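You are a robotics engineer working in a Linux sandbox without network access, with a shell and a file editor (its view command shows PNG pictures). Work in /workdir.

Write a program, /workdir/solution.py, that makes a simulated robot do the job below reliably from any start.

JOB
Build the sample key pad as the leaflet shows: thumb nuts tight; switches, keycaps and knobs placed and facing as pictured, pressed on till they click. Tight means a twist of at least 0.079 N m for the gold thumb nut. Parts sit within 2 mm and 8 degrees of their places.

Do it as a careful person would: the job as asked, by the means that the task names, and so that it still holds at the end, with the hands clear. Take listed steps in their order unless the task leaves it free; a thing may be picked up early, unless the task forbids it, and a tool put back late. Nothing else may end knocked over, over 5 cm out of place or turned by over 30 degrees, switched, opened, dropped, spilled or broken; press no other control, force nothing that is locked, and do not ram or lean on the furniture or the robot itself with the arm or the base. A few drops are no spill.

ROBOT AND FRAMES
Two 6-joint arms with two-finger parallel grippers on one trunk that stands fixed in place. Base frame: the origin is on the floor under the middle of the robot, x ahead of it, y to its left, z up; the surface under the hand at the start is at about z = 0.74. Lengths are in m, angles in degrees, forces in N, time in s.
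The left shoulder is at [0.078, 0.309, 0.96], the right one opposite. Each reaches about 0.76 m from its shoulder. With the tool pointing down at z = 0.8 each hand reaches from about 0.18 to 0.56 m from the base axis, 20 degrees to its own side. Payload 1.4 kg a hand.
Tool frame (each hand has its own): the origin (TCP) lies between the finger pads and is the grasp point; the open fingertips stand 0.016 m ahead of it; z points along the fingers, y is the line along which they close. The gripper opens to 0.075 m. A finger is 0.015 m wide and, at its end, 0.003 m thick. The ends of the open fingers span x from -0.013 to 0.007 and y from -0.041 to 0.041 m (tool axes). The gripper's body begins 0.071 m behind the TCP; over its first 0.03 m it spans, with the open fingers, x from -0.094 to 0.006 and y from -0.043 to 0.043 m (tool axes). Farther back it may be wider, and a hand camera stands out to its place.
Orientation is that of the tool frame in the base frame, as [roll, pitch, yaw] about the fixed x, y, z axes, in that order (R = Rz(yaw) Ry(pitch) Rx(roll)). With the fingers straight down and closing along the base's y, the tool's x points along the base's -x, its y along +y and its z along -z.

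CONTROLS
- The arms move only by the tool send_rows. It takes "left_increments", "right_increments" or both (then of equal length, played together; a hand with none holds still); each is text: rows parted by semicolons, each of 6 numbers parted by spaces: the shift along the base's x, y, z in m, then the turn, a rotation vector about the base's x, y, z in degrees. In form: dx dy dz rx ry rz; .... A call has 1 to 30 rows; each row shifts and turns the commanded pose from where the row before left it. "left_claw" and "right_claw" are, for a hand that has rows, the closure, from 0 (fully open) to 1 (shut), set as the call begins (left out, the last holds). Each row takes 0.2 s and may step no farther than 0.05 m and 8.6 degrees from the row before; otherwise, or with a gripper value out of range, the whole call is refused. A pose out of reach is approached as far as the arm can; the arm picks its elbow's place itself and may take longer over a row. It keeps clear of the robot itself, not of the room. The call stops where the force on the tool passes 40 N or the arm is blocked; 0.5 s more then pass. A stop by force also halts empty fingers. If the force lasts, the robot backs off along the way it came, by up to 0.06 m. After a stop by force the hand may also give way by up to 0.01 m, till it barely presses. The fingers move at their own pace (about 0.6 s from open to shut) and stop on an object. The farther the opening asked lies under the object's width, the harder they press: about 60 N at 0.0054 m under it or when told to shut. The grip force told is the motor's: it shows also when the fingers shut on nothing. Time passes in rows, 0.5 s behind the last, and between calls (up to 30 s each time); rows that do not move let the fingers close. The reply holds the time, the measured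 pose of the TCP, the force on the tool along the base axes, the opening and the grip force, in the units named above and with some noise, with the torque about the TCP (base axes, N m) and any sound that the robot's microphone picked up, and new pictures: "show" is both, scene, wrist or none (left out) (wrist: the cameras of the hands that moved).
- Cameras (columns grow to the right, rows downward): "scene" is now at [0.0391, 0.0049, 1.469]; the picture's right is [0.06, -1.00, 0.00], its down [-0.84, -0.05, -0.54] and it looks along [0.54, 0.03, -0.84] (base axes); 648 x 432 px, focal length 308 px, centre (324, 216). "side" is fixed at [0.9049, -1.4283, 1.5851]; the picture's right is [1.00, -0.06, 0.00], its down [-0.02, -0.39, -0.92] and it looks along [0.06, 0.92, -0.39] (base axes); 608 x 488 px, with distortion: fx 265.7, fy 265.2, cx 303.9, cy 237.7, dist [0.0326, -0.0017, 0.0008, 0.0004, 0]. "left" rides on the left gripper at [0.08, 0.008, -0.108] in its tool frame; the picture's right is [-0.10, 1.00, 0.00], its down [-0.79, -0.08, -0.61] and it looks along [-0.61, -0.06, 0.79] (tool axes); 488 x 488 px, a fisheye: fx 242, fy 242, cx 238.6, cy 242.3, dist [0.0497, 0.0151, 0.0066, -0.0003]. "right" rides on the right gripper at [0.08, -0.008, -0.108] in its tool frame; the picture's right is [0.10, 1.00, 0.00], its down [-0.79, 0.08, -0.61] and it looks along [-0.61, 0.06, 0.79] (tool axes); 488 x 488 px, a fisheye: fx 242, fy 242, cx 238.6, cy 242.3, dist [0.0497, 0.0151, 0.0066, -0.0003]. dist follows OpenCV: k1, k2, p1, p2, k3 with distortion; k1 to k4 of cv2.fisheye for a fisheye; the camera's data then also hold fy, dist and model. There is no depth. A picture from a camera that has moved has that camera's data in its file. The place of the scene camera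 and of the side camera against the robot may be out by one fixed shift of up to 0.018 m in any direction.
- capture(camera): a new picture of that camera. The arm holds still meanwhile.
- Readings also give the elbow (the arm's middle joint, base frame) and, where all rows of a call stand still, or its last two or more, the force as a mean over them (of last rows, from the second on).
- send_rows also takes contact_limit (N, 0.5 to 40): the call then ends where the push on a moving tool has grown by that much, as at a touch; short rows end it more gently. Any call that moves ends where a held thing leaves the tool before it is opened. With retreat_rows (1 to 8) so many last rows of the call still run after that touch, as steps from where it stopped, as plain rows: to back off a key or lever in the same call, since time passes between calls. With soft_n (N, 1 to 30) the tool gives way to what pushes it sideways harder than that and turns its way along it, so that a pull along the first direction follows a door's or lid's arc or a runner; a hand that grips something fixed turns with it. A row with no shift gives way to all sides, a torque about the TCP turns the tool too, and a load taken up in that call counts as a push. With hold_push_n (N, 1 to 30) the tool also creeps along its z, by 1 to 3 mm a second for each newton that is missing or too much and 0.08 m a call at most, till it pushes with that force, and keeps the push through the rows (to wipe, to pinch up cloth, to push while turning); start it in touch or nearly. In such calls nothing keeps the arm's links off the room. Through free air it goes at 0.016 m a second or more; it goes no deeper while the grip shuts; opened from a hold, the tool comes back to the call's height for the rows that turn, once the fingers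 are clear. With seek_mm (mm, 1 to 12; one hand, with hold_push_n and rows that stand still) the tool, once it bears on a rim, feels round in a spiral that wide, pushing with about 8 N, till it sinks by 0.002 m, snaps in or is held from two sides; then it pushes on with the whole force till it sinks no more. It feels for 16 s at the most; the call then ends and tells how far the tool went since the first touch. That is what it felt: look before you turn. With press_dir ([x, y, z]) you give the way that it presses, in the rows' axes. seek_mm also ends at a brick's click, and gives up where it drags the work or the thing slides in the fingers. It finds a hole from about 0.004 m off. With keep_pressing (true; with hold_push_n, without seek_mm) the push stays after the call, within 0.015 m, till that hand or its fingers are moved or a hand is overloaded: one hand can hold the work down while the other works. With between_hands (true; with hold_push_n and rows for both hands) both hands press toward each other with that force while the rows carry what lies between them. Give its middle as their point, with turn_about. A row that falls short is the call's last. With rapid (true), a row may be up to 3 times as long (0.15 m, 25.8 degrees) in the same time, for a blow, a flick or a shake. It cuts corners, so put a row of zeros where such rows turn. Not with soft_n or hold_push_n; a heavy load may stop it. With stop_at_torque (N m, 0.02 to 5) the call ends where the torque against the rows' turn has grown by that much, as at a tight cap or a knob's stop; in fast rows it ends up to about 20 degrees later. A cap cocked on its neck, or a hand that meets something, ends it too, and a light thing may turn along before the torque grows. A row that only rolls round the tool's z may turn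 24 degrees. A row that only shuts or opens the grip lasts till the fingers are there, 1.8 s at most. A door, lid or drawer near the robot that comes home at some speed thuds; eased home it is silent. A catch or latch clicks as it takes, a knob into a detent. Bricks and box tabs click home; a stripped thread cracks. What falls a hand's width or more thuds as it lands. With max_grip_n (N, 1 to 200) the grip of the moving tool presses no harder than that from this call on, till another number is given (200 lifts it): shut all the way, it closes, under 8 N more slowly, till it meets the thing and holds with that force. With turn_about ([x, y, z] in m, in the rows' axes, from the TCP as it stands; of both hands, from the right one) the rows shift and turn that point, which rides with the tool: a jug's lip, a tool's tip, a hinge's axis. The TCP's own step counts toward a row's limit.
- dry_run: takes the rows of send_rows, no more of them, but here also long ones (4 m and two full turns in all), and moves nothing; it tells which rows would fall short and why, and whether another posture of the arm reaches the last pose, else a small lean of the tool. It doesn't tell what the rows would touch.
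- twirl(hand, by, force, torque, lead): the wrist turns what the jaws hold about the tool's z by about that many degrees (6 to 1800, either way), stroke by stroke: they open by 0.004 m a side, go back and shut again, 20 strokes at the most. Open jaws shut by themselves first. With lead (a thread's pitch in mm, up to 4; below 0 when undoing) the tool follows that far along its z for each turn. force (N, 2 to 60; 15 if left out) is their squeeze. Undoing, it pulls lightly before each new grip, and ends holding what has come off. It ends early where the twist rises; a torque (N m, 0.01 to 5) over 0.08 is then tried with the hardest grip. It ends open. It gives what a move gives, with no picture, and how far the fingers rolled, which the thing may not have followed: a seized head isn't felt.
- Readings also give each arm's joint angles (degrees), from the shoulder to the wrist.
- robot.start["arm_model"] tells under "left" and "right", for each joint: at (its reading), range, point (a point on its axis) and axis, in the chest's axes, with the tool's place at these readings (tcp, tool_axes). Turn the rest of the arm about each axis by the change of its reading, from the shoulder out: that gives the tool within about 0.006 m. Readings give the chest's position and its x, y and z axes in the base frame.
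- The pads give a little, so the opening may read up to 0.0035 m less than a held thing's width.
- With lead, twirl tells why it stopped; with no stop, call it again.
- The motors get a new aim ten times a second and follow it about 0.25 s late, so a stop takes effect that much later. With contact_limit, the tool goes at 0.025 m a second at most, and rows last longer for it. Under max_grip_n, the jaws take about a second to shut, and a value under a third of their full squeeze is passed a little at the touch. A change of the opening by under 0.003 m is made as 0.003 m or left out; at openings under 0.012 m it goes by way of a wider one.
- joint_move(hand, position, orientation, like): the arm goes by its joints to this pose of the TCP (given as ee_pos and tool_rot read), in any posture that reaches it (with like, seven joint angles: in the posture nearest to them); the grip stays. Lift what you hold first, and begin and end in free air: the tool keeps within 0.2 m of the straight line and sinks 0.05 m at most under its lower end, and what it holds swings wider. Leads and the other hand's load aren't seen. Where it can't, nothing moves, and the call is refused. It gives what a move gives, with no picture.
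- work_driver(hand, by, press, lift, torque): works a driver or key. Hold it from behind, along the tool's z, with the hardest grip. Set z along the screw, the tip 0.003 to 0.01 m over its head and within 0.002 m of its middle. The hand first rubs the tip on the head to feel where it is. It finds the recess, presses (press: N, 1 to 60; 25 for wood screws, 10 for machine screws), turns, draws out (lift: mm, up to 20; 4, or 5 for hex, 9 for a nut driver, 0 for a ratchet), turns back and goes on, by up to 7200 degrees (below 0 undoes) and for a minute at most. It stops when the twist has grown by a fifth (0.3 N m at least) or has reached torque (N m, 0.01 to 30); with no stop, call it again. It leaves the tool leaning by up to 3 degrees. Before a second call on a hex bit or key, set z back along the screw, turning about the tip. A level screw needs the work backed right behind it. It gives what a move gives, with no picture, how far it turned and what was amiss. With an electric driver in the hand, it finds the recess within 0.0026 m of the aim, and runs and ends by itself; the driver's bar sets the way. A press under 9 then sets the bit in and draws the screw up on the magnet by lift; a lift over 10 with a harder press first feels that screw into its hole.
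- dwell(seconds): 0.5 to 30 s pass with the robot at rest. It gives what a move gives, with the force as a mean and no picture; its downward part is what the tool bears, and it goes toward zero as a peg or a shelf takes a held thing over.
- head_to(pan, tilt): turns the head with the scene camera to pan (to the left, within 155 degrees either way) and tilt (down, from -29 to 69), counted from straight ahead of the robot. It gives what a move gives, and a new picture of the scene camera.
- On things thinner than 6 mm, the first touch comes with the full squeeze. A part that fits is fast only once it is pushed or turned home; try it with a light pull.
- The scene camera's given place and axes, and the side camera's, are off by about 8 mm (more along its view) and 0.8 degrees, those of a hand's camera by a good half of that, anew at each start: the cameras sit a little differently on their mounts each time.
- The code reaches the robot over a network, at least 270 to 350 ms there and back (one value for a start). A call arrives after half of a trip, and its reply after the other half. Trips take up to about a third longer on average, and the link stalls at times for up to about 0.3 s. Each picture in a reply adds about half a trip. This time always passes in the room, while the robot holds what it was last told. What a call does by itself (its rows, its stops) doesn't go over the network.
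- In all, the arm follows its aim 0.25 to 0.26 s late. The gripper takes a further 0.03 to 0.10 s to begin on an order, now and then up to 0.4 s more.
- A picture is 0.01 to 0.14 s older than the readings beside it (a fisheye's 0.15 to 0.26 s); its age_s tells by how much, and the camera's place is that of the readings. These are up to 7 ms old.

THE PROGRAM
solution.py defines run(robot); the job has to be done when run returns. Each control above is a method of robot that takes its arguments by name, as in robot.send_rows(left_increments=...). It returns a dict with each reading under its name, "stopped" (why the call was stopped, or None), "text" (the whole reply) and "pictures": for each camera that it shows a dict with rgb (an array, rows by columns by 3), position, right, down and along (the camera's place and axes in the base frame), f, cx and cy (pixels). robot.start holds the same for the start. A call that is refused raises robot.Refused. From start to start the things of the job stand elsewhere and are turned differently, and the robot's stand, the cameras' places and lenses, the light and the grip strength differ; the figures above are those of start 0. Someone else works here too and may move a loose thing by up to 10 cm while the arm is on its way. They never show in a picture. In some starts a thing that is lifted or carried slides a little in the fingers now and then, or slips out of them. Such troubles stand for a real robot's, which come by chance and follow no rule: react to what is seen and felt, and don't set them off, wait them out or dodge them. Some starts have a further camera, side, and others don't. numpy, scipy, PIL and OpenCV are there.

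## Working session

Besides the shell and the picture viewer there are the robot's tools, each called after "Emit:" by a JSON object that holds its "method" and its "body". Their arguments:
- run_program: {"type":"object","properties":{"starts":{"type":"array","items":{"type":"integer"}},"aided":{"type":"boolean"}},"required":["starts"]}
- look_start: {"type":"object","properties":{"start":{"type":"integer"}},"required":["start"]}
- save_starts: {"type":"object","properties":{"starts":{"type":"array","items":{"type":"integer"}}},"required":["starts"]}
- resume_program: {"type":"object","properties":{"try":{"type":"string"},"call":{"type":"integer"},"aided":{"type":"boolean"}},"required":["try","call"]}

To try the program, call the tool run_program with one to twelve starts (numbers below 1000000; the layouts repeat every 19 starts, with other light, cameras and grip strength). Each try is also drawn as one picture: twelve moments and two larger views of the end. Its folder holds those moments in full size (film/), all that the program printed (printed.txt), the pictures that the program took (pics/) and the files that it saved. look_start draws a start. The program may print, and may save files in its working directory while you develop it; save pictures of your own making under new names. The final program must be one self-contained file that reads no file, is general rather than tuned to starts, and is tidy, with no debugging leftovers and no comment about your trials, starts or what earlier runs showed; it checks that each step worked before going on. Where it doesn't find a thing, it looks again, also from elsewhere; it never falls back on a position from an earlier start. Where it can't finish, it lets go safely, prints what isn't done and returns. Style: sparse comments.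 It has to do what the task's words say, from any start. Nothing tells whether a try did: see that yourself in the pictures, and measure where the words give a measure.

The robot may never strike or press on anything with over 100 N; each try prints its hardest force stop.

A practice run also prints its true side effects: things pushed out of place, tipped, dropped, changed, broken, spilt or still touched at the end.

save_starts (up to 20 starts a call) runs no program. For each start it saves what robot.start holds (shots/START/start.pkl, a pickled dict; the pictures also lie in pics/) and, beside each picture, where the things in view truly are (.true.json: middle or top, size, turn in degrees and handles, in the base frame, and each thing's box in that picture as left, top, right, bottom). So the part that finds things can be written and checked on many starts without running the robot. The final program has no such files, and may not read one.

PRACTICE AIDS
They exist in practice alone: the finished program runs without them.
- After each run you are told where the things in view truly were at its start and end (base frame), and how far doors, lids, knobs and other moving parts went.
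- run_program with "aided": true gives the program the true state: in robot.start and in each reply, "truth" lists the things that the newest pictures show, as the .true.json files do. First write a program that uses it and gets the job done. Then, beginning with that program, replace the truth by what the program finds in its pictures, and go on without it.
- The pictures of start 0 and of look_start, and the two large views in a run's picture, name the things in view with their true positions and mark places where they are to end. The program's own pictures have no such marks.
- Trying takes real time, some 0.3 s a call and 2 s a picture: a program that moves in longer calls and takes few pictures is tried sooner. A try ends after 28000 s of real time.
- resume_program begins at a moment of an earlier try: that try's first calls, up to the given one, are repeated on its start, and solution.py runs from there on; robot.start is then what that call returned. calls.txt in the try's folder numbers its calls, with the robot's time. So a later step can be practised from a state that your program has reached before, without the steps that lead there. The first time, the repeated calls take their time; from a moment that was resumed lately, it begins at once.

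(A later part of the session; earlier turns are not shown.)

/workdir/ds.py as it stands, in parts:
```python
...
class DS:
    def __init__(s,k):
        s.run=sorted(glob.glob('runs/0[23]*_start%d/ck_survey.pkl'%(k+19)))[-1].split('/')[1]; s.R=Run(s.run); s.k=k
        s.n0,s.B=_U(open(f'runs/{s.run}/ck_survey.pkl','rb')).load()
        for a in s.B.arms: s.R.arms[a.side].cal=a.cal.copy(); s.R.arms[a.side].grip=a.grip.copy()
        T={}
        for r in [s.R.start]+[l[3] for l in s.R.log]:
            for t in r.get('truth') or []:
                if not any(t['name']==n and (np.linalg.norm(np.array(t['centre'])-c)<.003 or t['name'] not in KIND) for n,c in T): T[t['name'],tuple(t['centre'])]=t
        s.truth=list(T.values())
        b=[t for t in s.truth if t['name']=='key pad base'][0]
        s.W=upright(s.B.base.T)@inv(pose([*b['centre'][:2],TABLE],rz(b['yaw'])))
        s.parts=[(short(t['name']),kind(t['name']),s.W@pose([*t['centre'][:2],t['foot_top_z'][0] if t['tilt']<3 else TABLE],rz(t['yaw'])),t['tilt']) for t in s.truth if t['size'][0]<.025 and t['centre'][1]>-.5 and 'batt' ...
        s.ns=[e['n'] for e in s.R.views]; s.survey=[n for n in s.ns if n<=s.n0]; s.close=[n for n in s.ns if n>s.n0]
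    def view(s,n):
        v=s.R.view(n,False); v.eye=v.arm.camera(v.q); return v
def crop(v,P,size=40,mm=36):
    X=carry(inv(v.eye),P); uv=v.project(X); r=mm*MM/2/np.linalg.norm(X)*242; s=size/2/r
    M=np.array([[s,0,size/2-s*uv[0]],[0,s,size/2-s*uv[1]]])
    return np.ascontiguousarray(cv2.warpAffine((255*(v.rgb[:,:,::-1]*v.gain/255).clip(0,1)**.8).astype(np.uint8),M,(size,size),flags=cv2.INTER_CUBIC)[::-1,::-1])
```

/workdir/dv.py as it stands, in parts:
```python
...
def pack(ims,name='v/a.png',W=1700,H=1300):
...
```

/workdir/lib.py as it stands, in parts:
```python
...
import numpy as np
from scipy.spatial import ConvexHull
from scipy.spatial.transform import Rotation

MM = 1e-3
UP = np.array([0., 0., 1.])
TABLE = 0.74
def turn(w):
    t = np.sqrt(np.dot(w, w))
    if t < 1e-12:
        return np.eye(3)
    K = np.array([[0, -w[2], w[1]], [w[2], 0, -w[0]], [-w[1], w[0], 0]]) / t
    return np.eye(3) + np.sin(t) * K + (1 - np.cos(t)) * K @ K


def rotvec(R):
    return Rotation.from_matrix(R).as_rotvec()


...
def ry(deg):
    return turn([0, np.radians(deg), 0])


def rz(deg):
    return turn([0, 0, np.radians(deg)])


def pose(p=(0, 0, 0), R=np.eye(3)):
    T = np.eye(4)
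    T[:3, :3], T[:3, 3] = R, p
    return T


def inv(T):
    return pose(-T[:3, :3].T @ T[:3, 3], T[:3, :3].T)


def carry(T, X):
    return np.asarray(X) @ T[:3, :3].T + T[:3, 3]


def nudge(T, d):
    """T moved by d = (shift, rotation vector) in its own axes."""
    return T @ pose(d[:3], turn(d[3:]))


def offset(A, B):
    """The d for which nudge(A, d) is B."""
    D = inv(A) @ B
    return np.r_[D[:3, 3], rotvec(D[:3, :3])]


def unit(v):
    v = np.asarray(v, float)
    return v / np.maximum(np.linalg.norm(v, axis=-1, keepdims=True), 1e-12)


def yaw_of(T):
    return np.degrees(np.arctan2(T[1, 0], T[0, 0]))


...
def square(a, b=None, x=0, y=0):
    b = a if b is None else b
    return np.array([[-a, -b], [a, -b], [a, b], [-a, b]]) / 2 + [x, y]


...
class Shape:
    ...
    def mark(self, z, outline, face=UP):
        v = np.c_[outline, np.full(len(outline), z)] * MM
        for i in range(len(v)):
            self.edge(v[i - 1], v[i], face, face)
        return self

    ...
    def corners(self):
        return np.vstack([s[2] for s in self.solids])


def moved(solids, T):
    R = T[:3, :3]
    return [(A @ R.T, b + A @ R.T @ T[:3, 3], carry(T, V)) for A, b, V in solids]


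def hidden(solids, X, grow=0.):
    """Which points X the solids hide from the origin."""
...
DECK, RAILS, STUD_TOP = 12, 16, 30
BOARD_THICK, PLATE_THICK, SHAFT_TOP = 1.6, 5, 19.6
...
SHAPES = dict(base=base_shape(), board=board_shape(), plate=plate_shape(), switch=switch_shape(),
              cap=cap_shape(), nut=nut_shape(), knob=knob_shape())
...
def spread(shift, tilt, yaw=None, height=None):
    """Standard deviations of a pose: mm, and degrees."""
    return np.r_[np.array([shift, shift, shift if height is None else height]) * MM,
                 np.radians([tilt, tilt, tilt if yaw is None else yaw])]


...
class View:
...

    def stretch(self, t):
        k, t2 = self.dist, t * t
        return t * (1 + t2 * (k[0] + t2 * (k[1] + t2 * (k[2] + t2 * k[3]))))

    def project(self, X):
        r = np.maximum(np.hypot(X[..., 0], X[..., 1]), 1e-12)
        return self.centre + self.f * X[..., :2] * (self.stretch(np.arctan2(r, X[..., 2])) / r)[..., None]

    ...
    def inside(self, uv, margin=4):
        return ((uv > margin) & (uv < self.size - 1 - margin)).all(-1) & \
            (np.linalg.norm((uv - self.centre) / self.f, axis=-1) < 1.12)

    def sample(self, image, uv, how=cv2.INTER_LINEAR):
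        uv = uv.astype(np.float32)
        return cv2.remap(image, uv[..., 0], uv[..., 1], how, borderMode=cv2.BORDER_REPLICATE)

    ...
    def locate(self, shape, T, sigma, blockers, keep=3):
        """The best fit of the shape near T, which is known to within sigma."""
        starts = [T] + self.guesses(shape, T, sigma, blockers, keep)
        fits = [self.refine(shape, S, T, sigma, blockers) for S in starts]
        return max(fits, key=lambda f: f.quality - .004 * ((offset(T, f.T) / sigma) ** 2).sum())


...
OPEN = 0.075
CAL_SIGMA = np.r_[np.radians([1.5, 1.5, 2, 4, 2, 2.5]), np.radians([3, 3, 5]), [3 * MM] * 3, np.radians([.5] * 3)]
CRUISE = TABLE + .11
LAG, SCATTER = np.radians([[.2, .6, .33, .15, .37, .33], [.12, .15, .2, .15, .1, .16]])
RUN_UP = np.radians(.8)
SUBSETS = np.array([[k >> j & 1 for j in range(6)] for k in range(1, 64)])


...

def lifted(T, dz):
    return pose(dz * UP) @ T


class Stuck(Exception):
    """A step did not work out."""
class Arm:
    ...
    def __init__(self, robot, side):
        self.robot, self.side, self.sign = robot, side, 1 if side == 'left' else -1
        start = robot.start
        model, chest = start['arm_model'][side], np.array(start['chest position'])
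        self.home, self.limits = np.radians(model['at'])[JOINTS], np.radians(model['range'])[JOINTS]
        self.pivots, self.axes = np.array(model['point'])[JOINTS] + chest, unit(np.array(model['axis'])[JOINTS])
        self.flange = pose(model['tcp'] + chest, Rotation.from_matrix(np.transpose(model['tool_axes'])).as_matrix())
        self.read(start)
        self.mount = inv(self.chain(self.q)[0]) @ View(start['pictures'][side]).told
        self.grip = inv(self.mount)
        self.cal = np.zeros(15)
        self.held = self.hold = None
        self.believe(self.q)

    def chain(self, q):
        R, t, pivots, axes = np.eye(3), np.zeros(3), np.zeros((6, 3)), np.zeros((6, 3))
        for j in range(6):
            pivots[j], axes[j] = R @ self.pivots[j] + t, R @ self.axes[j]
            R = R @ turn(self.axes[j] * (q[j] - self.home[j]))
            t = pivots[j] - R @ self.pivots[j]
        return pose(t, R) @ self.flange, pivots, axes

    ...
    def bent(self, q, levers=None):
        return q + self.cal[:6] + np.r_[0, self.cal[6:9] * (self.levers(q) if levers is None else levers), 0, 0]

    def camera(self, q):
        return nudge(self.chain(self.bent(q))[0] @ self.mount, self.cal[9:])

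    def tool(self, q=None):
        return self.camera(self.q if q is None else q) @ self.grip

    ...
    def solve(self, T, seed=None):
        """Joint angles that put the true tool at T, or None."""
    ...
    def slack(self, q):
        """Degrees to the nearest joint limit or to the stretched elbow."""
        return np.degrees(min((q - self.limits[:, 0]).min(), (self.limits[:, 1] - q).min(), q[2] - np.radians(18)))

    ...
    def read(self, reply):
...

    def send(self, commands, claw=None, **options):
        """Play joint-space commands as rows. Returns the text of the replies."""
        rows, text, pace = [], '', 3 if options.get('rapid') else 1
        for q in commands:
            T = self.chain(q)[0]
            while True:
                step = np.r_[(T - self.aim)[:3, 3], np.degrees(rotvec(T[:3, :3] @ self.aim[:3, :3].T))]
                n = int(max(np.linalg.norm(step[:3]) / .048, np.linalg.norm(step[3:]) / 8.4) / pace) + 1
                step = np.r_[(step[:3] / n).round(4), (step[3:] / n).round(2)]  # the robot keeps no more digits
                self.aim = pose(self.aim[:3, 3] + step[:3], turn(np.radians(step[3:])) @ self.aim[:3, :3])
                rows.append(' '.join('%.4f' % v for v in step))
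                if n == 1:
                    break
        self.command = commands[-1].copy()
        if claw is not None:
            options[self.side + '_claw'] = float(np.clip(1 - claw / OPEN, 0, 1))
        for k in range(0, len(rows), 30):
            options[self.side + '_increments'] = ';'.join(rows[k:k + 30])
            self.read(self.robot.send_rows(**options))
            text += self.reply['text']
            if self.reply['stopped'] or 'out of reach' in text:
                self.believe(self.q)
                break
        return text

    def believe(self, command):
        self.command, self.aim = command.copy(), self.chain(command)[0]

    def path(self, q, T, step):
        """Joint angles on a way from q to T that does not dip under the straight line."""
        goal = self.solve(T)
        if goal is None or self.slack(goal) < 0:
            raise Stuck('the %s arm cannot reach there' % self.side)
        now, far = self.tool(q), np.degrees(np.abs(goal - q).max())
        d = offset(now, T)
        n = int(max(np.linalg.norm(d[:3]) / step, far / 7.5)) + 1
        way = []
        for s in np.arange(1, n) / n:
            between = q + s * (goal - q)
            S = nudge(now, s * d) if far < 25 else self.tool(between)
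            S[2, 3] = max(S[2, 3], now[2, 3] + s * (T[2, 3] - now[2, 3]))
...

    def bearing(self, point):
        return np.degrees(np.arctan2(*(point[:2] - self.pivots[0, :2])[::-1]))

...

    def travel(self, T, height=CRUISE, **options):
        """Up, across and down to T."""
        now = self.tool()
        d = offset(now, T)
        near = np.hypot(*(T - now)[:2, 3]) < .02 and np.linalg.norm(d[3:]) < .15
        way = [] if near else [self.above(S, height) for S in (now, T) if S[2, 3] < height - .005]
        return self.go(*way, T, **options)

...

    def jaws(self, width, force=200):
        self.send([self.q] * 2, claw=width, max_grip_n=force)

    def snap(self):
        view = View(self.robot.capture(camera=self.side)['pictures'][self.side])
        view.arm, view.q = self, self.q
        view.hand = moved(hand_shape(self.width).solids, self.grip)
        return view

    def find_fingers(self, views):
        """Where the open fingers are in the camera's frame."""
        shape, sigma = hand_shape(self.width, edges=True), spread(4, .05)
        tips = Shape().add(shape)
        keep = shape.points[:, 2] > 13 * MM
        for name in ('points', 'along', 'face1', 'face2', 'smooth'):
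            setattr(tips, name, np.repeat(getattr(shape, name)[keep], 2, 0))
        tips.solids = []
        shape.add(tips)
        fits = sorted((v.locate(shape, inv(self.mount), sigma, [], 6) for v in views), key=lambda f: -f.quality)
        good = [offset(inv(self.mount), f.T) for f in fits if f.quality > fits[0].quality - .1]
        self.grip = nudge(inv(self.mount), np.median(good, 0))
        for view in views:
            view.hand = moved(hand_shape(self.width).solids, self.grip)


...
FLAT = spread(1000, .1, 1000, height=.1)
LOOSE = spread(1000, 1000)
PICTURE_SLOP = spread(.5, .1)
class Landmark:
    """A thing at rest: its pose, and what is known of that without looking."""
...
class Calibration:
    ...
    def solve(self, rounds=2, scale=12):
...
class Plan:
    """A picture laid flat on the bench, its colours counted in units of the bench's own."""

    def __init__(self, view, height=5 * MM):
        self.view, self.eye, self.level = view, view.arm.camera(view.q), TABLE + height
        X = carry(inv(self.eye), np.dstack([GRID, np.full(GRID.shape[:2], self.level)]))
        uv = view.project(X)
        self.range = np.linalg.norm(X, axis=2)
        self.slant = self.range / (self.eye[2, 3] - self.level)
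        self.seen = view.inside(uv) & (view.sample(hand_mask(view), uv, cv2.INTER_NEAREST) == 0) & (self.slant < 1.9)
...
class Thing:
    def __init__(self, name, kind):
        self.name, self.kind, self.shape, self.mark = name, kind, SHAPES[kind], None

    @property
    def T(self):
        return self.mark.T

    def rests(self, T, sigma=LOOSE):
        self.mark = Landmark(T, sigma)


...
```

View /workdir/v/a.png

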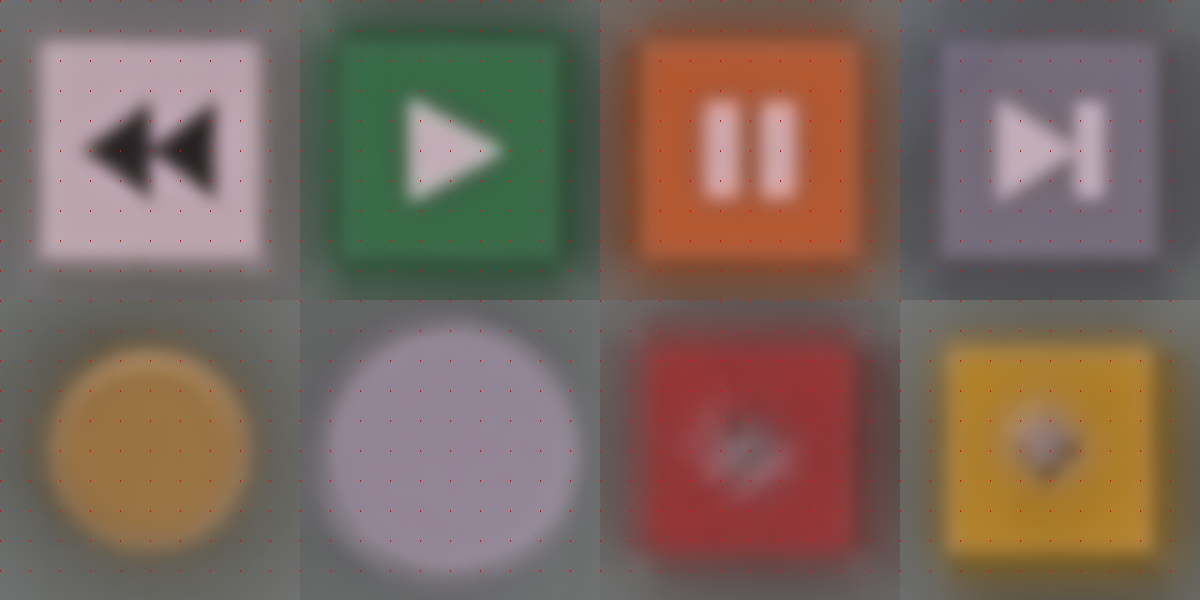

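```bash
cd /workdir && export OMP_NUM_THREADS=1 OPENBLAS_NUM_THREADS=1 && cp -r src src_old && cp lib.py lib_old.py && python3 - <<'E'
import re
def sub(f,a,b):
    s=open(f).read(); assert s.count(a)==1,(f,a,s.count(a)); open(f,'w').write(s.replace(a,b))
sub('src/a_geo.py',"from scipy.spatial import ConvexHull\n","")
open('src/a_geo.py','a').write('''

def tilt_of(T):
    return np.degrees(np.arccos(np.clip(T[2, 2], -1, 1)))


def wrap(degrees):
    return (degrees + 180) % 360 - 180


def lifted(T, dz):
    return pose(dz * UP) @ T


def close(A, B, mm, degrees):
    d = offset(A, B)
    return np.linalg.norm(d[:3]) < mm * MM and np.linalg.norm(d[3:]) < np.radians(degrees)
''')
f='src/d_arm.py'
sub(f,'''def lifted(T, dz):
    return pose(dz * UP) @ T


''','')
sub(f,'''CRUISE = TABLE + .11
LAG, SCATTER = np.radians([[.2, .6, .33, .15, .37, .33], [.12, .15, .2, .15, .1, .16]])
RUN_UP = np.radians(.8)
SUBSETS = np.array([[k >> j & 1 for j in range(6)] for k in range(1, 64)])
''','''LAG = np.radians([.2, .6, .33, .15, .37, .33])
STIFFNESS = np.array([80., 80, 80, 10, 10, 10])
''')
s=open(f).read()
a=s.index("    def send(self"); b=s.index("    def bearing(self")
s=s[:a]+'''    def send(self, commands, claw=None, **options):
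        """Play joint-space commands as rows. Returns the text of the replies."""
        rows, text, pace = [], '', 3 if options.get('rapid') else 1
        for q in commands:
            T = self.chain(q)[0]
            while True:
                step = np.r_[(T - self.aim)[:3, 3], np.degrees(rotvec(T[:3, :3] @ self.aim[:3, :3].T))]
                n = int(max(np.linalg.norm(step[:3]) / .048, np.linalg.norm(step[3:]) / 8.4) / pace) + 1
                step = np.r_[(step[:3] / n).round(4), (step[3:] / n).round(2)]  # the robot keeps no more digits
                self.aim = pose(self.aim[:3, 3] + step[:3], turn(np.radians(step[3:])) @ self.aim[:3, :3])
                rows.append(' '.join('%.4f' % v for v in step))
                if n == 1:
                    break
        self.command = commands[-1].copy()
        if claw is not None:
            options[self.side + '_claw'] = float(np.clip(1 - claw / OPEN, 0, 1))
        for k in range(0, len(rows), 30):
            options[self.side + '_increments'] = ';'.join(rows[k:k + 30])
            self.read(self.robot.send_rows(**options))
            text += self.reply['text']
            self.stopped = bool(self.reply['stopped']) or 'out of reach' in text
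            if self.stopped:
                self.resync()
                break
        return text

    def believe(self, command):
        self.command, self.aim = command.copy(), self.chain(command)[0]

    def resync(self):
        """A stop leaves the commanded pose unknown: command the present one outright."""
        q, T = self.q, self.chain(self.q)[0]
        angles = Rotation.from_matrix(T[:3, :3]).as_euler('xyz', degrees=True)
        try:
            self.read(self.robot.joint_move(hand=self.side, position=T[:3, 3].round(4).tolist(),
                                            orientation=angles.round(2).tolist(),
                                            like=np.degrees(np.insert(q, 2, 0)).round(1).tolist()))
        except self.robot.Refused:
            pass
        self.believe(q)

    def path(self, q, T, step):
        """Joint angles on a way from q to T that does not dip under the straight line; fast ones ease in and out."""
        goal = self.solve(T)
        if goal is None or self.slack(goal) < 0:
            raise Stuck('the %s arm cannot reach there' % self.side)
        now, far = self.tool(q), np.degrees(np.abs(goal - q).max())
        d = offset(now, T)
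        fast = step > .01
        n = int((1 + .3 * fast) * max(np.linalg.norm(d[:3]) / step, far / 7)) + 1 + fast
        shares, way = np.arange(1, n) / n, []
        for s in (1 - np.cos(np.pi * shares)) / 2 if fast else shares:
            between = q + s * (goal - q)
            S = nudge(now, s * d) if far < 25 else self.tool(between)
            S[2, 3] = max(S[2, 3], now[2, 3] + s * (T[2, 3] - now[2, 3]))
            better = self.solve(S, between)
            way.append(between if better is None or self.slack(better) < 0 else better)
        return way + [goal]

    def lead(self, way):
        """Commands that run ahead of the way by what friction holds each joint back."""
        commands, last, play = [], self.q, np.zeros(6)
        for q in way:
            play = np.clip(play + (q - last) / np.radians(.25), -1, 1)
            commands.append(q + play * LAG)
            last = q
        return commands

    def go(self, *poses, step=.04, **options):
        """Move through the poses. Returns the text of the replies."""
        way = [self.q]
        for T in poses:
            way += self.path(way[-1], T, step)
        commands = self.lead(way[1:])
        text = self.send(commands + commands[-1:], **options)
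        if self.stopped:
            raise Stuck('the %s arm was stopped on its way' % self.side)
        if step > .01 and np.abs(self.q - way[-1]).max() > np.radians(1.5):
            self.read(self.robot.dwell(seconds=.5))
        return text

    def load(self, q, point, force):
        """What to add to the command q for the soft joints to push down at the point with this force."""
        _, pivots, axes = self.chain(self.bent(q))
        return np.cross(axes, point - pivots)[:, 2] * -force / STIFFNESS

    def press(self, point, force):
        """Bear down from where the hand stands. Returns the text of the reply."""
        dq = self.load(self.q, point, force)
        goal = self.q + dq + LAG * [0, 1, 1, 0, 0, 0] * np.sign(dq)
        return self.send([self.command + s * (goal - self.command) for s in (.25, .5, .75, 1, 1, 1)])

    def spin(self, start, axis, first, last, push, step, wait=0, **options):
        """Turn the tool, which stood at start, about the upright through axis, pushing down."""
        way = [self.q]
        for angle in np.linspace(first, last, int(abs(last - first) / step) + 2)[1:]:
            q = self.solve(pose(axis, rz(angle)) @ pose(-axis) @ start, way[-1])
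            if q is None or self.slack(q) < 0:
                raise Stuck('the %s wrist cannot turn there' % self.side)
            way.append(q)
        commands = [c + self.load(c, axis, push) for c in self.lead(way[1:])]
        return self.send([self.q] * wait + commands, **options)

'''+s[b:]
a=s.index("    def travel(self"); b=s.index("    def jaws(self")
s=s[:a]+s[b:]
s=s.replace('''        view.arm, view.q = self, self.q
''','''        view.arm, view.q = self, self.q
''')
s=s.replace("        self.held = self.hold = None\n","        self.held = self.hold = None\n        self.stopped = False\n")
s=s.replace('''    def find_fingers(self''','''    def steady_snap(self):
        """A picture taken once the hand has stopped swaying and nothing in sight moves."""
        view = self.snap()
        for _ in range(5):
            last, view = view, self.snap()
            a, b = (cv2.GaussianBlur(v.rgb.mean(2), (0, 0), 1.2) for v in (last, view))
            if np.percentile(np.abs(a / a.mean() - b / b.mean()), 99.8) < .3:
                break
        return view

    def find_fingers(self''')
open(f,'w').write(s)
sub('src/c_view.py','''    def stretch(self, t):''','''    @property
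    def eye(self):
        return self.arm.camera(self.q)

    def stretch(self, t):''')
E
cat > src/f_plan.py <<'E'


# ---------------------------------------------------------------- the bench from above

CELL = 2 * MM
BENCH = np.array([[.16, -.56], [.78, .58]])
GRID = np.stack(np.meshgrid(*(np.arange(a, b, CELL) for a, b in BENCH.T), indexing='ij'), -1)
LENGTHS = dict(base=(190, 50, 9), board=(186, 44, 2), plate=(188, 46, 4))
# Against the bench: log brightness, log red over green, log blue over green; then their spreads.
TINTS = dict(red=(-.85, .9, .03, .4, .25, .1), brown=(-.7, .43, -.15, .35, .11, .12),
             blue=(-.55, -.26, .51, .35, .15, .12), yellow=(-.08, .3, -.91, .3, .07, .25),
             white=(.06, .13, .035, .25, .035, .035), green=(-.21, -.58, -.37, .3, .12, .1),
             orange=(-.45, .66, -.56, .35, .1, .15), grey=(-.23, .1, .11, .3, .035, .04),
             gold=(-.24, .28, -.5, .4, .05, .09), silver=(0, .1, .1, .3, .035, .035))


def disc(radius):
    n = 2 * int(round(radius / CELL)) + 1
    return cv2.getStructuringElement(cv2.MORPH_ELLIPSE, (n, n))


def cells(points):
    """The grid indices under points."""
    i = ((points[..., :2] - BENCH[0]) / CELL).round().astype(int).clip(0, np.array(GRID.shape[:2]) - 1)
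    return i[..., 0], i[..., 1]


def footprint(points, margin=0.):
    mask = np.zeros(GRID.shape[:2], np.uint8)
    cv2.fillConvexPoly(mask, cv2.convexHull(np.c_[cells(points)[::-1]].astype(np.int32)), 1)
    return cv2.dilate(mask, disc(margin)) > 0


def tint(colour):
    r, g, b = np.moveaxis(np.log(np.maximum(colour, 1e-3)), -1, 0)
    return np.stack([g, r - g, b - g], -1)


def unlike(tints, colour):
    mean, sigma = np.float32(TINTS[colour]).reshape(2, 3)
    return (((tints - mean) / sigma) ** 2).sum(-1)


def covered(view, solids, margin=4):
    """The pixels that these solids cover."""
    mask = np.zeros(view.rgb.shape[:2], np.uint8)
    for _, _, V in solids:
        V = V[::1 + len(V) // 20]
        a, b = np.triu_indices(len(V), 1)
        P = (V[a] + np.linspace(0, 1, 9)[:, None, None] * (V[b] - V[a])).reshape(-1, 3)
        P = P[unit(P)[:, 2] > .3]
        if len(P):
            cv2.fillConvexPoly(mask, cv2.convexHull(view.project(P).round().astype(np.int32)), 1)
    return cv2.dilate(mask, np.ones((2 * margin + 1,) * 2, np.uint8))


class Plan:
    """A picture laid flat on the bench, its colours counted in units of the bench's own."""

    def __init__(self, view, height=5 * MM, masked=()):
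        self.view, self.eye, self.level = view, view.eye, TABLE + height
        self.mask = covered(view, view.hand) | covered(view, masked, 2)
        uv, self.seen = self.pixels(self.level)
        self.smooth = cv2.GaussianBlur(view.rgb, (0, 0), .8) + 4
        rgb = view.sample(self.smooth, uv)
        self.bench = np.median(rgb[self.seen], 0) if self.seen.any() else np.float32([130] * 3)
        self.colour = rgb / self.bench
        self.tints = tint(self.colour)

    def pixels(self, level):
        X = carry(inv(self.eye), np.dstack([GRID, np.full(GRID.shape[:2], level)])).astype(np.float32)
        uv = self.view.project(X)
        steep = np.linalg.norm(X, axis=2) < 2.1 * (self.eye[2, 3] - level)
        return uv, steep & self.view.inside(uv) & (self.view.sample(self.mask, uv, cv2.INTER_NEAREST) == 0)

    def patches(self, *kinds):
        """The cells of each patch that has the colours of these long parts."""
        r, g, b = self.colour.transpose(2, 0, 1)
        masks = dict(base=(r > 1.6 * g) & (r > 2.2 * b) & (r > .6), board=(b > 1.2 * g) & (b > 1.22 * r),
                     plate=(g < .62) & (r < 1.5 * b) & (b < 1.5 * r) & (b > .9 * g))
        mask = np.any([masks[kind] for kind in kinds], 0) & self.seen
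        mask = cv2.morphologyEx(mask.astype(np.uint8), cv2.MORPH_CLOSE, disc(8 * MM))
        mask = cv2.morphologyEx(mask, cv2.MORPH_OPEN, disc(12 * MM))
        count, labels = cv2.connectedComponents(mask | cv2.dilate(mask, disc(16 * MM)) & ~self.seen)
        return [GRID[(labels == k) & (mask > 0)].astype(np.float32) for k in range(1, count)]

    def long_parts(self, *kinds):
        """Rough poses in the camera's frame of the patches that also have the size of the first."""
        length, width, top = np.array(LENGTHS[kinds[0]]) * MM
        for patch in self.patches(*kinds):
            centre, size, angle = cv2.minAreaRect(patch)
            scale = length / (max(size) + CELL)
            if .8 < scale < 1.2 and .7 < min(size) * scale / width < 1.4:
                middle = self.eye[:3, 3] + scale * (np.r_[centre, self.level] - self.eye[:3, 3])
                for half in (0, 180):
                    yield inv(self.eye) @ pose(middle - top * UP, rz(angle + half + 90 * (size[1] > size[0])))

    def blobs(self, colour):
        """The places on the bench of the small spots of this colour."""
        mask = ((unlike(self.tints, colour) < 8) & self.seen).astype(np.float32)
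        score = cv2.GaussianBlur(mask, (0, 0), 2.5) - cv2.GaussianBlur(mask, (0, 0), 8)
        peaks = (score > .3) & (score == cv2.dilate(score, np.ones((13, 13), np.uint8)))
        return [np.r_[p, TABLE] for p in GRID[peaks]]

    def carve(self, tops):
        """Lower the map of heights wherever the picture shows bare bench through the air."""
        t = tint(self.smooth / self.bench)
        bare = (np.abs(t[..., 0]) < .6) & (np.hypot(t[..., 1], t[..., 2]) < .06)
        bare = cv2.erode(cv2.medianBlur(bare.astype(np.uint8), 5), np.ones((3, 3), np.uint8))
        for height in (0, .006, .012, .02, .032, .055):
            uv, seen = self.pixels(TABLE + height)
            free = seen & (self.view.sample(bare, uv, cv2.INTER_NEAREST) > 0)
            tops[free] = np.minimum(tops[free], height)
E
cat > src/f_things.py <<'E'


# ---------------------------------------------------------------- the parts

GOOD = .62
ARROW = np.array([[0, -3.4], [1, 0], [0, 3.4]])
SYMBOLS = dict(white=[ARROW * [-4.5, 1] + [x, 0] for x in (0, 4.3)], green=[ARROW * [6.8, 1] - [2.9, 0]],
               orange=[square(2.5, 6.8, x) for x in (-1.95, 1.95)],
               grey=[ARROW * [5.9, 1] - [3.6, 0], square(2, 6.8, 2.7)])
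FACE = np.stack(np.meshgrid(*[np.linspace(-5.5, 5.5, 23)] * 2), -1)
# In mm and degrees: where it is gripped, its width there, its top, the turn after which it looks the same,
# and the tilts at which it can lie.
Kind = namedtuple('Kind', 'middle width top period rests')
KINDS = dict(base=Kind(7, 50, DECK, 360, [0]), board=Kind(5, 12, BOARD_THICK, 360, [0]),
             plate=Kind(3.5, 46, PLATE_THICK, 360, [0]), nut=Kind(7.5, 13.5, 13.8, 15, [0, 90, 180]),
             switch=Kind(9.5, 15.4, 10.8, 90, [0, 76, 90, 145]), cap=Kind(6.3, 18, 10.5, 90, [0, 90, 180]),
             knob=Kind(8, 18, 16, 15, [0, 90, 180]))


def upright(T, z=TABLE):
    return pose([T[0, 3], T[1, 3], z], rz(yaw_of(T)))


def colours(view, T, points):
    """The picture's colours at points of a thing (mm), and whether the hand leaves each in sight."""
    X = carry(T, np.asarray(points, float) * MM)
    uv = view.project(X)
    shown = view.inside(uv) & ~hidden(view.hand, X, MM)
    return view.sample(view.rgb, uv[:, None])[:, 0], shown


def label_side(view, T):
    """Above zero if the base's white label shows where this pose has it, below if it shows opposite."""
    spots = np.array([[x, -22, DECK] for x in range(-72, -25, 4)])
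    (a, seen_a), (b, seen_b) = (colours(view, T, spots * [s, s, 1]) for s in (1, -1))
    white = [np.median(c[s, 2] / (c[s, 0] + 1)) > .6 if s.sum() > 2 else None for c, s in ((a, seen_a), (b, seen_b))]
    return sum(sign * (2 * w - 1) for sign, w in zip((1, -1), white) if w is not None)


def symbol(colour):
    image = np.zeros((89, 89), np.float32)
    for outline in SYMBOLS[colour]:
        cv2.fillConvexPoly(image, (outline * 8 + 44).round().astype(np.int32), -1 if colour == 'white' else 1)
    return cv2.GaussianBlur(image, (0, 0), 5)[::4, ::4].ravel()


class Thing:
    def __init__(self, kind, colour=None):
        self.kind, self.colour, self.name = kind, colour, (colour + ' ' if colour else '') + kind
        self.shape, self.spec, self.long = SHAPES[kind], KINDS[kind], kind in LENGTHS
        self.corners, self.middle = self.shape.corners(), self.spec.middle * MM * UP
        self.mark, self.seat = None, None

    @property
    def T(self):
        return self.mark.T

    @property
    def place(self):
        return carry(self.T, self.middle)

    def rests(self, T):
        flat = self.kind not in ('board', 'plate') and tilt_of(T) < 6 and abs(T[2, 3] - TABLE) < .03
        self.mark = Landmark(upright(T), FLAT if self.long else STANDING) if flat else Landmark(T, LOOSE)
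        self.mark.T = pose(T[:3, 3], self.mark.T[:3, :3])

    def lying(self, point, R):
        """The pose with this turn in which it lies at the point."""
        return pose(point - [*(R @ self.middle)[:2], (self.corners @ R[2]).min()], R)

    def grounded(self, view, T):
        """The pose on the bench that looks like T, which is in the camera's frame."""
        T = view.eye @ T
        ray = carry(T, self.middle) - view.eye[:3, 3]
        return pose(ray / ray[2] * (TABLE - carry(T, self.corners)[:, 2].min())) @ T

    def judge(self, plan, fit):
        """How well a fit bears out this small part. Turns a keycap's fit the way its symbol points."""
        view = plan.view
        inner = (self.corners[::1 + len(self.corners) // 30] - self.middle) / MM
        c, shown = colours(view, fit.T, self.middle / MM + np.vstack([inner * s for s in (.4, .6, .75)]))
        if shown.mean() < .5:
            return 0
        score = fit.quality - .02 * unlike(tint((np.median(c[shown], 0) + 4) / plan.bench), self.colour)
        if self.kind == 'switch' or tilt_of(plan.eye @ fit.T) > 30:
            return score
        face = np.dstack([FACE, np.full((23, 23), self.spec.top)]).reshape(-1, 3)
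        c, shown = colours(view, fit.T, face * ([1, 1, 1] if self.kind == 'cap' else [.7, .7, 1]))
        if shown.mean() < .7:
            return score - .1
        light = np.log(c[:, 2] + 10)
        if self.kind != 'cap':
            return score + .1 - min(.5, 2.5 * light[shown].std())
        turns = [np.rot90(np.arange(23 * 23).reshape(23, 23), -k).ravel() for k in range(4)]
        match = [np.corrcoef(light[shown], symbol(self.colour)[i][shown])[0, 1] for i in turns]
        fit.T = fit.T @ pose(R=rz(90 * np.argmax(match)))
        return score + .8 * (np.nan_to_num(max(match)) - .8)

    def identify(self, plan, point, tilts=(0,)):
        """(score, pose) of this small part if it lies near the point, however it is turned."""
        view, best = plan.view, (0, None)
        for tilt in tilts:
            yaws = range(0, 360, 20) if tilt % 180 else range(0, self.spec.period, 23)
            sigma = spread(3, 7) if tilt else spread(3, .3, 8, 1.5)
            for yaw in yaws:
                T = inv(plan.eye) @ self.lying(point, rz(yaw) @ ry(tilt))
                fit = view.locate(self.shape, T, sigma, view.hand, 1 if tilt else 2)
                score = self.judge(plan, fit) - .04 * (tilt > 0) if fit.count > 20 else 0
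                if score > best[0]:
                    best = score, self.grounded(view, fit.T)
        return best
E
sed -i '1i from collections import namedtuple\n' src/a_geo.py
sed -i 's/^LOOSE = spread(1000, 1000)/STANDING = spread(1000, .2, 1000, height=.7)\nLOOSE = spread(1000, 1000)/' src/e_world.py
cat src/a_geo.py src/b_shapes.py src/c_view.py src/d_arm.py src/e_world.py src/f_plan.py src/f_things.py > lib.py
python3 - <<'E'
import re
s=open('/workdir/ds.py').read()
s=s.replace("v=s.R.view(n,False); v.eye=v.arm.camera(v.q); return v","return s.R.view(n,False)").replace("inv(pose([*b['centre'][:2],TABLE]","inv(pose([*b['centre'][:2],TABLE]")
open('/workdir/ds.py','w').write(s)
E
cat > t1.py <<'E'
from ds import *
import time,sys
TH=[Thing('switch',c) for c in ('red','brown','blue','yellow')]+[Thing('cap',c) for c in ('white','green','orange','grey')]+[Thing('nut','gold'),Thing('knob','silver')]
out=[]
for k in map(int,sys.argv[2:]):
    D=DS(k); t0=time.time()
    for n in D.ns:
        v=D.view(n)
        if k==8 and v.arm.side=='right': continue
        if n>D.n0 and n%2: continue
        P=Plan(v,7*MM,[s for t in D.B.long for s in moved(SHAPES[t.kind].solids,inv(v.eye)@t.mark.T)])
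        for th in TH:
            for p in P.blobs(th.colour):
                r=np.linalg.norm(p-v.eye[:3,3])
                if r>.37: continue
                sc,T=th.identify(P,p)
                near=min(D.parts,key=lambda x:np.linalg.norm(x[2][:2,3]-p[:2])); d=np.linalg.norm(near[2][:2,3]-p[:2])
                out.append(dict(k=k,n=n,colour=th.colour,kind=th.kind,r=r,p=p,score=sc,T=T,near=near if d<.015 else None,id=(k,near[0],round(near[2][0,3],3))))
    print(k,len(out),round(time.time()-t0),end='; ')
pickle.dump(out,open(sys.argv[1],'wb'))
E
(python3 t1.py o1 0 1 2 3 4 5 6 7 8 9 & python3 t1.py o2 10 11 12 13 14 15 16 17 18; wait)
cat > t2.py <<'E'
import pickle,numpy as np
from lib import *
np.set_printoptions(precision=2,suppress=True,linewidth=200)
O=pickle.load(open('o1','rb'))+pickle.load(open('o2','rb'))
for c in TINTS:
    A=[o for o in O if o['colour']==c]; nm={'gold':'nut','silver':'knob'}.get(c,c)
    t=[o for o in A if o['near'] and o['near'][0]==nm and o['near'][3]<3]; f=[o for o in A if not o['near'] or o['near'][0]!=nm]
    best={}
    for o in t: best[o['id']]=max(best.get(o['id'],0),o['score'])
    per=360 if c in('white','green','grey') else 180 if c=='orange' else 90
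    ye=np.array([abs((yaw_of(o['T'])-yaw_of(o['near'][2])+per/2)%per-per/2) for o in t if o['score']>.45]) if nm==c else np.zeros(1)
    print(c,len(t),'score',np.percentile([o['score'] for o in t],[5,25,50]),'parts',len(best),'worst',np.sort(list(best.values()))[:3],'yawerr',np.sort(ye)[-3:].round(),'false',len(f),[(round(o['score'],2),o['k'],o['n'],o['near'] and o['near'][0]) for o in sorted(f,key=lambda o:-o['score'])[:4] if o['score']>.3])
print([(o['k'],o['colour'],round(o['score'],2)) for o in O if o['near'] and o['near'][3]>3 and o['near'][0]==o['colour']])
E
echo; python3 t2.py
```

```text
Still running in the background as job /tmp/bash_jobs.1000/3c42335e8d9b (pid 5549).
```

```bash
cat /tmp/bash_jobs.1000/3c42335e8d9b/stdout /tmp/bash_jobs.1000/3c42335e8d9b/stderr
```

```text
10 1002 83; 11 1780 60; 12 2477 51; 13 3279 63; 14 4162 74; 15 5144 83; 16 5814 54; 17 6502 59; 18 7356 70; 0 719 60; 1 1539 68; 2 2340 59; 3 3124 59; 4 3930 66; 5 4883 79; 6 5825 75; 7 6577 63; 8 6910 28; 9 8000 96; 
red 182 score [0.56 0.62 0.68] parts 19 worst [0.64 0.69 0.7 ] yawerr [7. 7. 9.] false 269 [(np.float32(0.71), 11, 48, None), (np.float32(0.71), 15, 21, 'brown'), (np.float32(0.7), 15, 58, None), (np.float32(0.69), 15, 60, None)]
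brown 191 score [0.51 0.6  0.65] parts 19 worst [0.61 0.69 0.71] yawerr [ 6.  7. 14.] false 794 [(np.float32(0.72), 5, 58, 'red'), (np.float32(0.72), 9, 58, 'red'), (np.float32(0.71), 5, 60, 'red'), (np.float32(0.7), 18, 9, 'red')]
blue 161 score [0.48 0.59 0.66] parts 17 worst [0.7  0.71 0.71] yawerr [5. 5. 6.] false 62 [(np.float32(0.41), 12, 66, None), (np.float32(0.4), 7, 54, None), (np.float32(0.39), 5, 50, None), (np.float32(0.39), 0, 44, None)]
yellow 154 score [0.56 0.63 0.68] parts 18 worst [0.58 0.66 0.7 ] yawerr [ 5.  7. 12.] false 428 [(np.float32(0.44), 11, 25, 'nut'), (np.float32(0.41), 10, 27, 'nut'), (np.float32(0.4), 4, 15, 'nut'), (np.float32(0.39), 2, 38, 'nut')]
white 172 score [0.56 0.71 0.79] parts 19 worst [0.71 0.76 0.79] yawerr [178. 179. 179.] false 3699 [(np.float64(0.79), 15, 54, None), (np.float64(0.73), 16, 52, None), (np.float32(0.61), 1, 58, None), (np.float32(0.61), 2, 56, None)]
green 175 score [0.73 0.86 0.92] parts 19 worst [0.92 0.93 0.95] yawerr [ 91.  92. 179.] false 18 [(np.float64(0.82), 16, 42, None), (np.float64(0.8), 12, 66, None), (np.float64(0.39), 10, 27, None), (np.float32(0.37), 11, 48, None)]
orange 207 score [0.67 0.87 0.92] parts 19 worst [0.94 0.95 0.96] yawerr [89. 89. 90.] false 89 [(np.float64(0.95), 12, 58, None), (np.float64(0.87), 16, 15, None)]
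grey 184 score [0.57 0.72 0.8 ] parts 19 worst [0.8  0.82 0.84] yawerr [178. 179. 180.] false 3858 [(np.float64(0.85), 14, 48, None), (np.float32(0.72), 0, 42, None), (np.float32(0.67), 16, 40, None), (np.float32(0.64), 8, 25, 'white')]
gold 385 score [0.54 0.65 0.71] parts 38 worst [0.66 0.69 0.73] yawerr [0.] false 161 [(np.float32(0.59), 14, 48, None), (np.float32(0.57), 12, 66, None), (np.float32(0.34), 7, 54, None), (np.float32(0.31), 9, 9, None)]
silver 352 score [0.45 0.64 0.74] parts 38 worst [0.72 0.76 0.76] yawerr [0.] false 3800 [(np.float32(0.78), 2, 50, None), (np.float32(0.69), 16, 48, None), (np.float32(0.65), 12, 58, None), (np.float32(0.58), 0, 32, None)]
[(8, 'yellow', 0), (15, 'blue', np.float32(0.32)), (15, 'blue', np.float32(0.34)), (15, 'blue', np.float32(0.37)), (15, 'blue', np.float32(0.43)), (15, 'blue', np.float32(0.37)), (15, 'blue', np.float32(0.33)), (15, 'blue', np.float32(0.42)), (15, 'blue', np.float32(0.25)), (15, 'blue', np.float32(0.25)), (15, 'blue', np.float32(0.32)), (15, 'blue', np.float32(0.27)), (15, 'blue', np.float32(0.27)), (15, 'blue', np.float32(0.27)), (15, 'blue', np.float32(0.31))]
```

```bash
cd /workdir && export OMP_NUM_THREADS=1 OPENBLAS_NUM_THREADS=1 && cat > t3.py <<'E'
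from ds import *
O=pickle.load(open('o1','rb'))+pickle.load(open('o2','rb'))
ims=[];Ds={}
for c in ('white','grey','silver','gold','red','brown'):
    nm={'gold':'nut','silver':'knob'}.get(c,c)
    f=sorted([o for o in O if o['colour']==c and (not o['near'] or (o['near'][0]!=nm and o['kind']!='switch'))],key=lambda o:-o['score'])[:(14 if c in('white','grey','silver') else 4)]
    for o in f:
        if o['k'] not in Ds: Ds[o['k']]=DS(o['k'])
        im=crop(Ds[o['k']].view(o['n']),o['p']+.007*UP,100,50); cv2.putText(im,'%s %.2f'%(c[:3],o['score']),(1,10),0,.38,(0,255,255)); cv2.putText(im,'%d/%d'%(o['k'],o['n']),(1,96),0,.38,(0,255,255)); ims.append(im)
pack(ims,W=1400)
E
python3 t3.py
```

```text
(no output)
```

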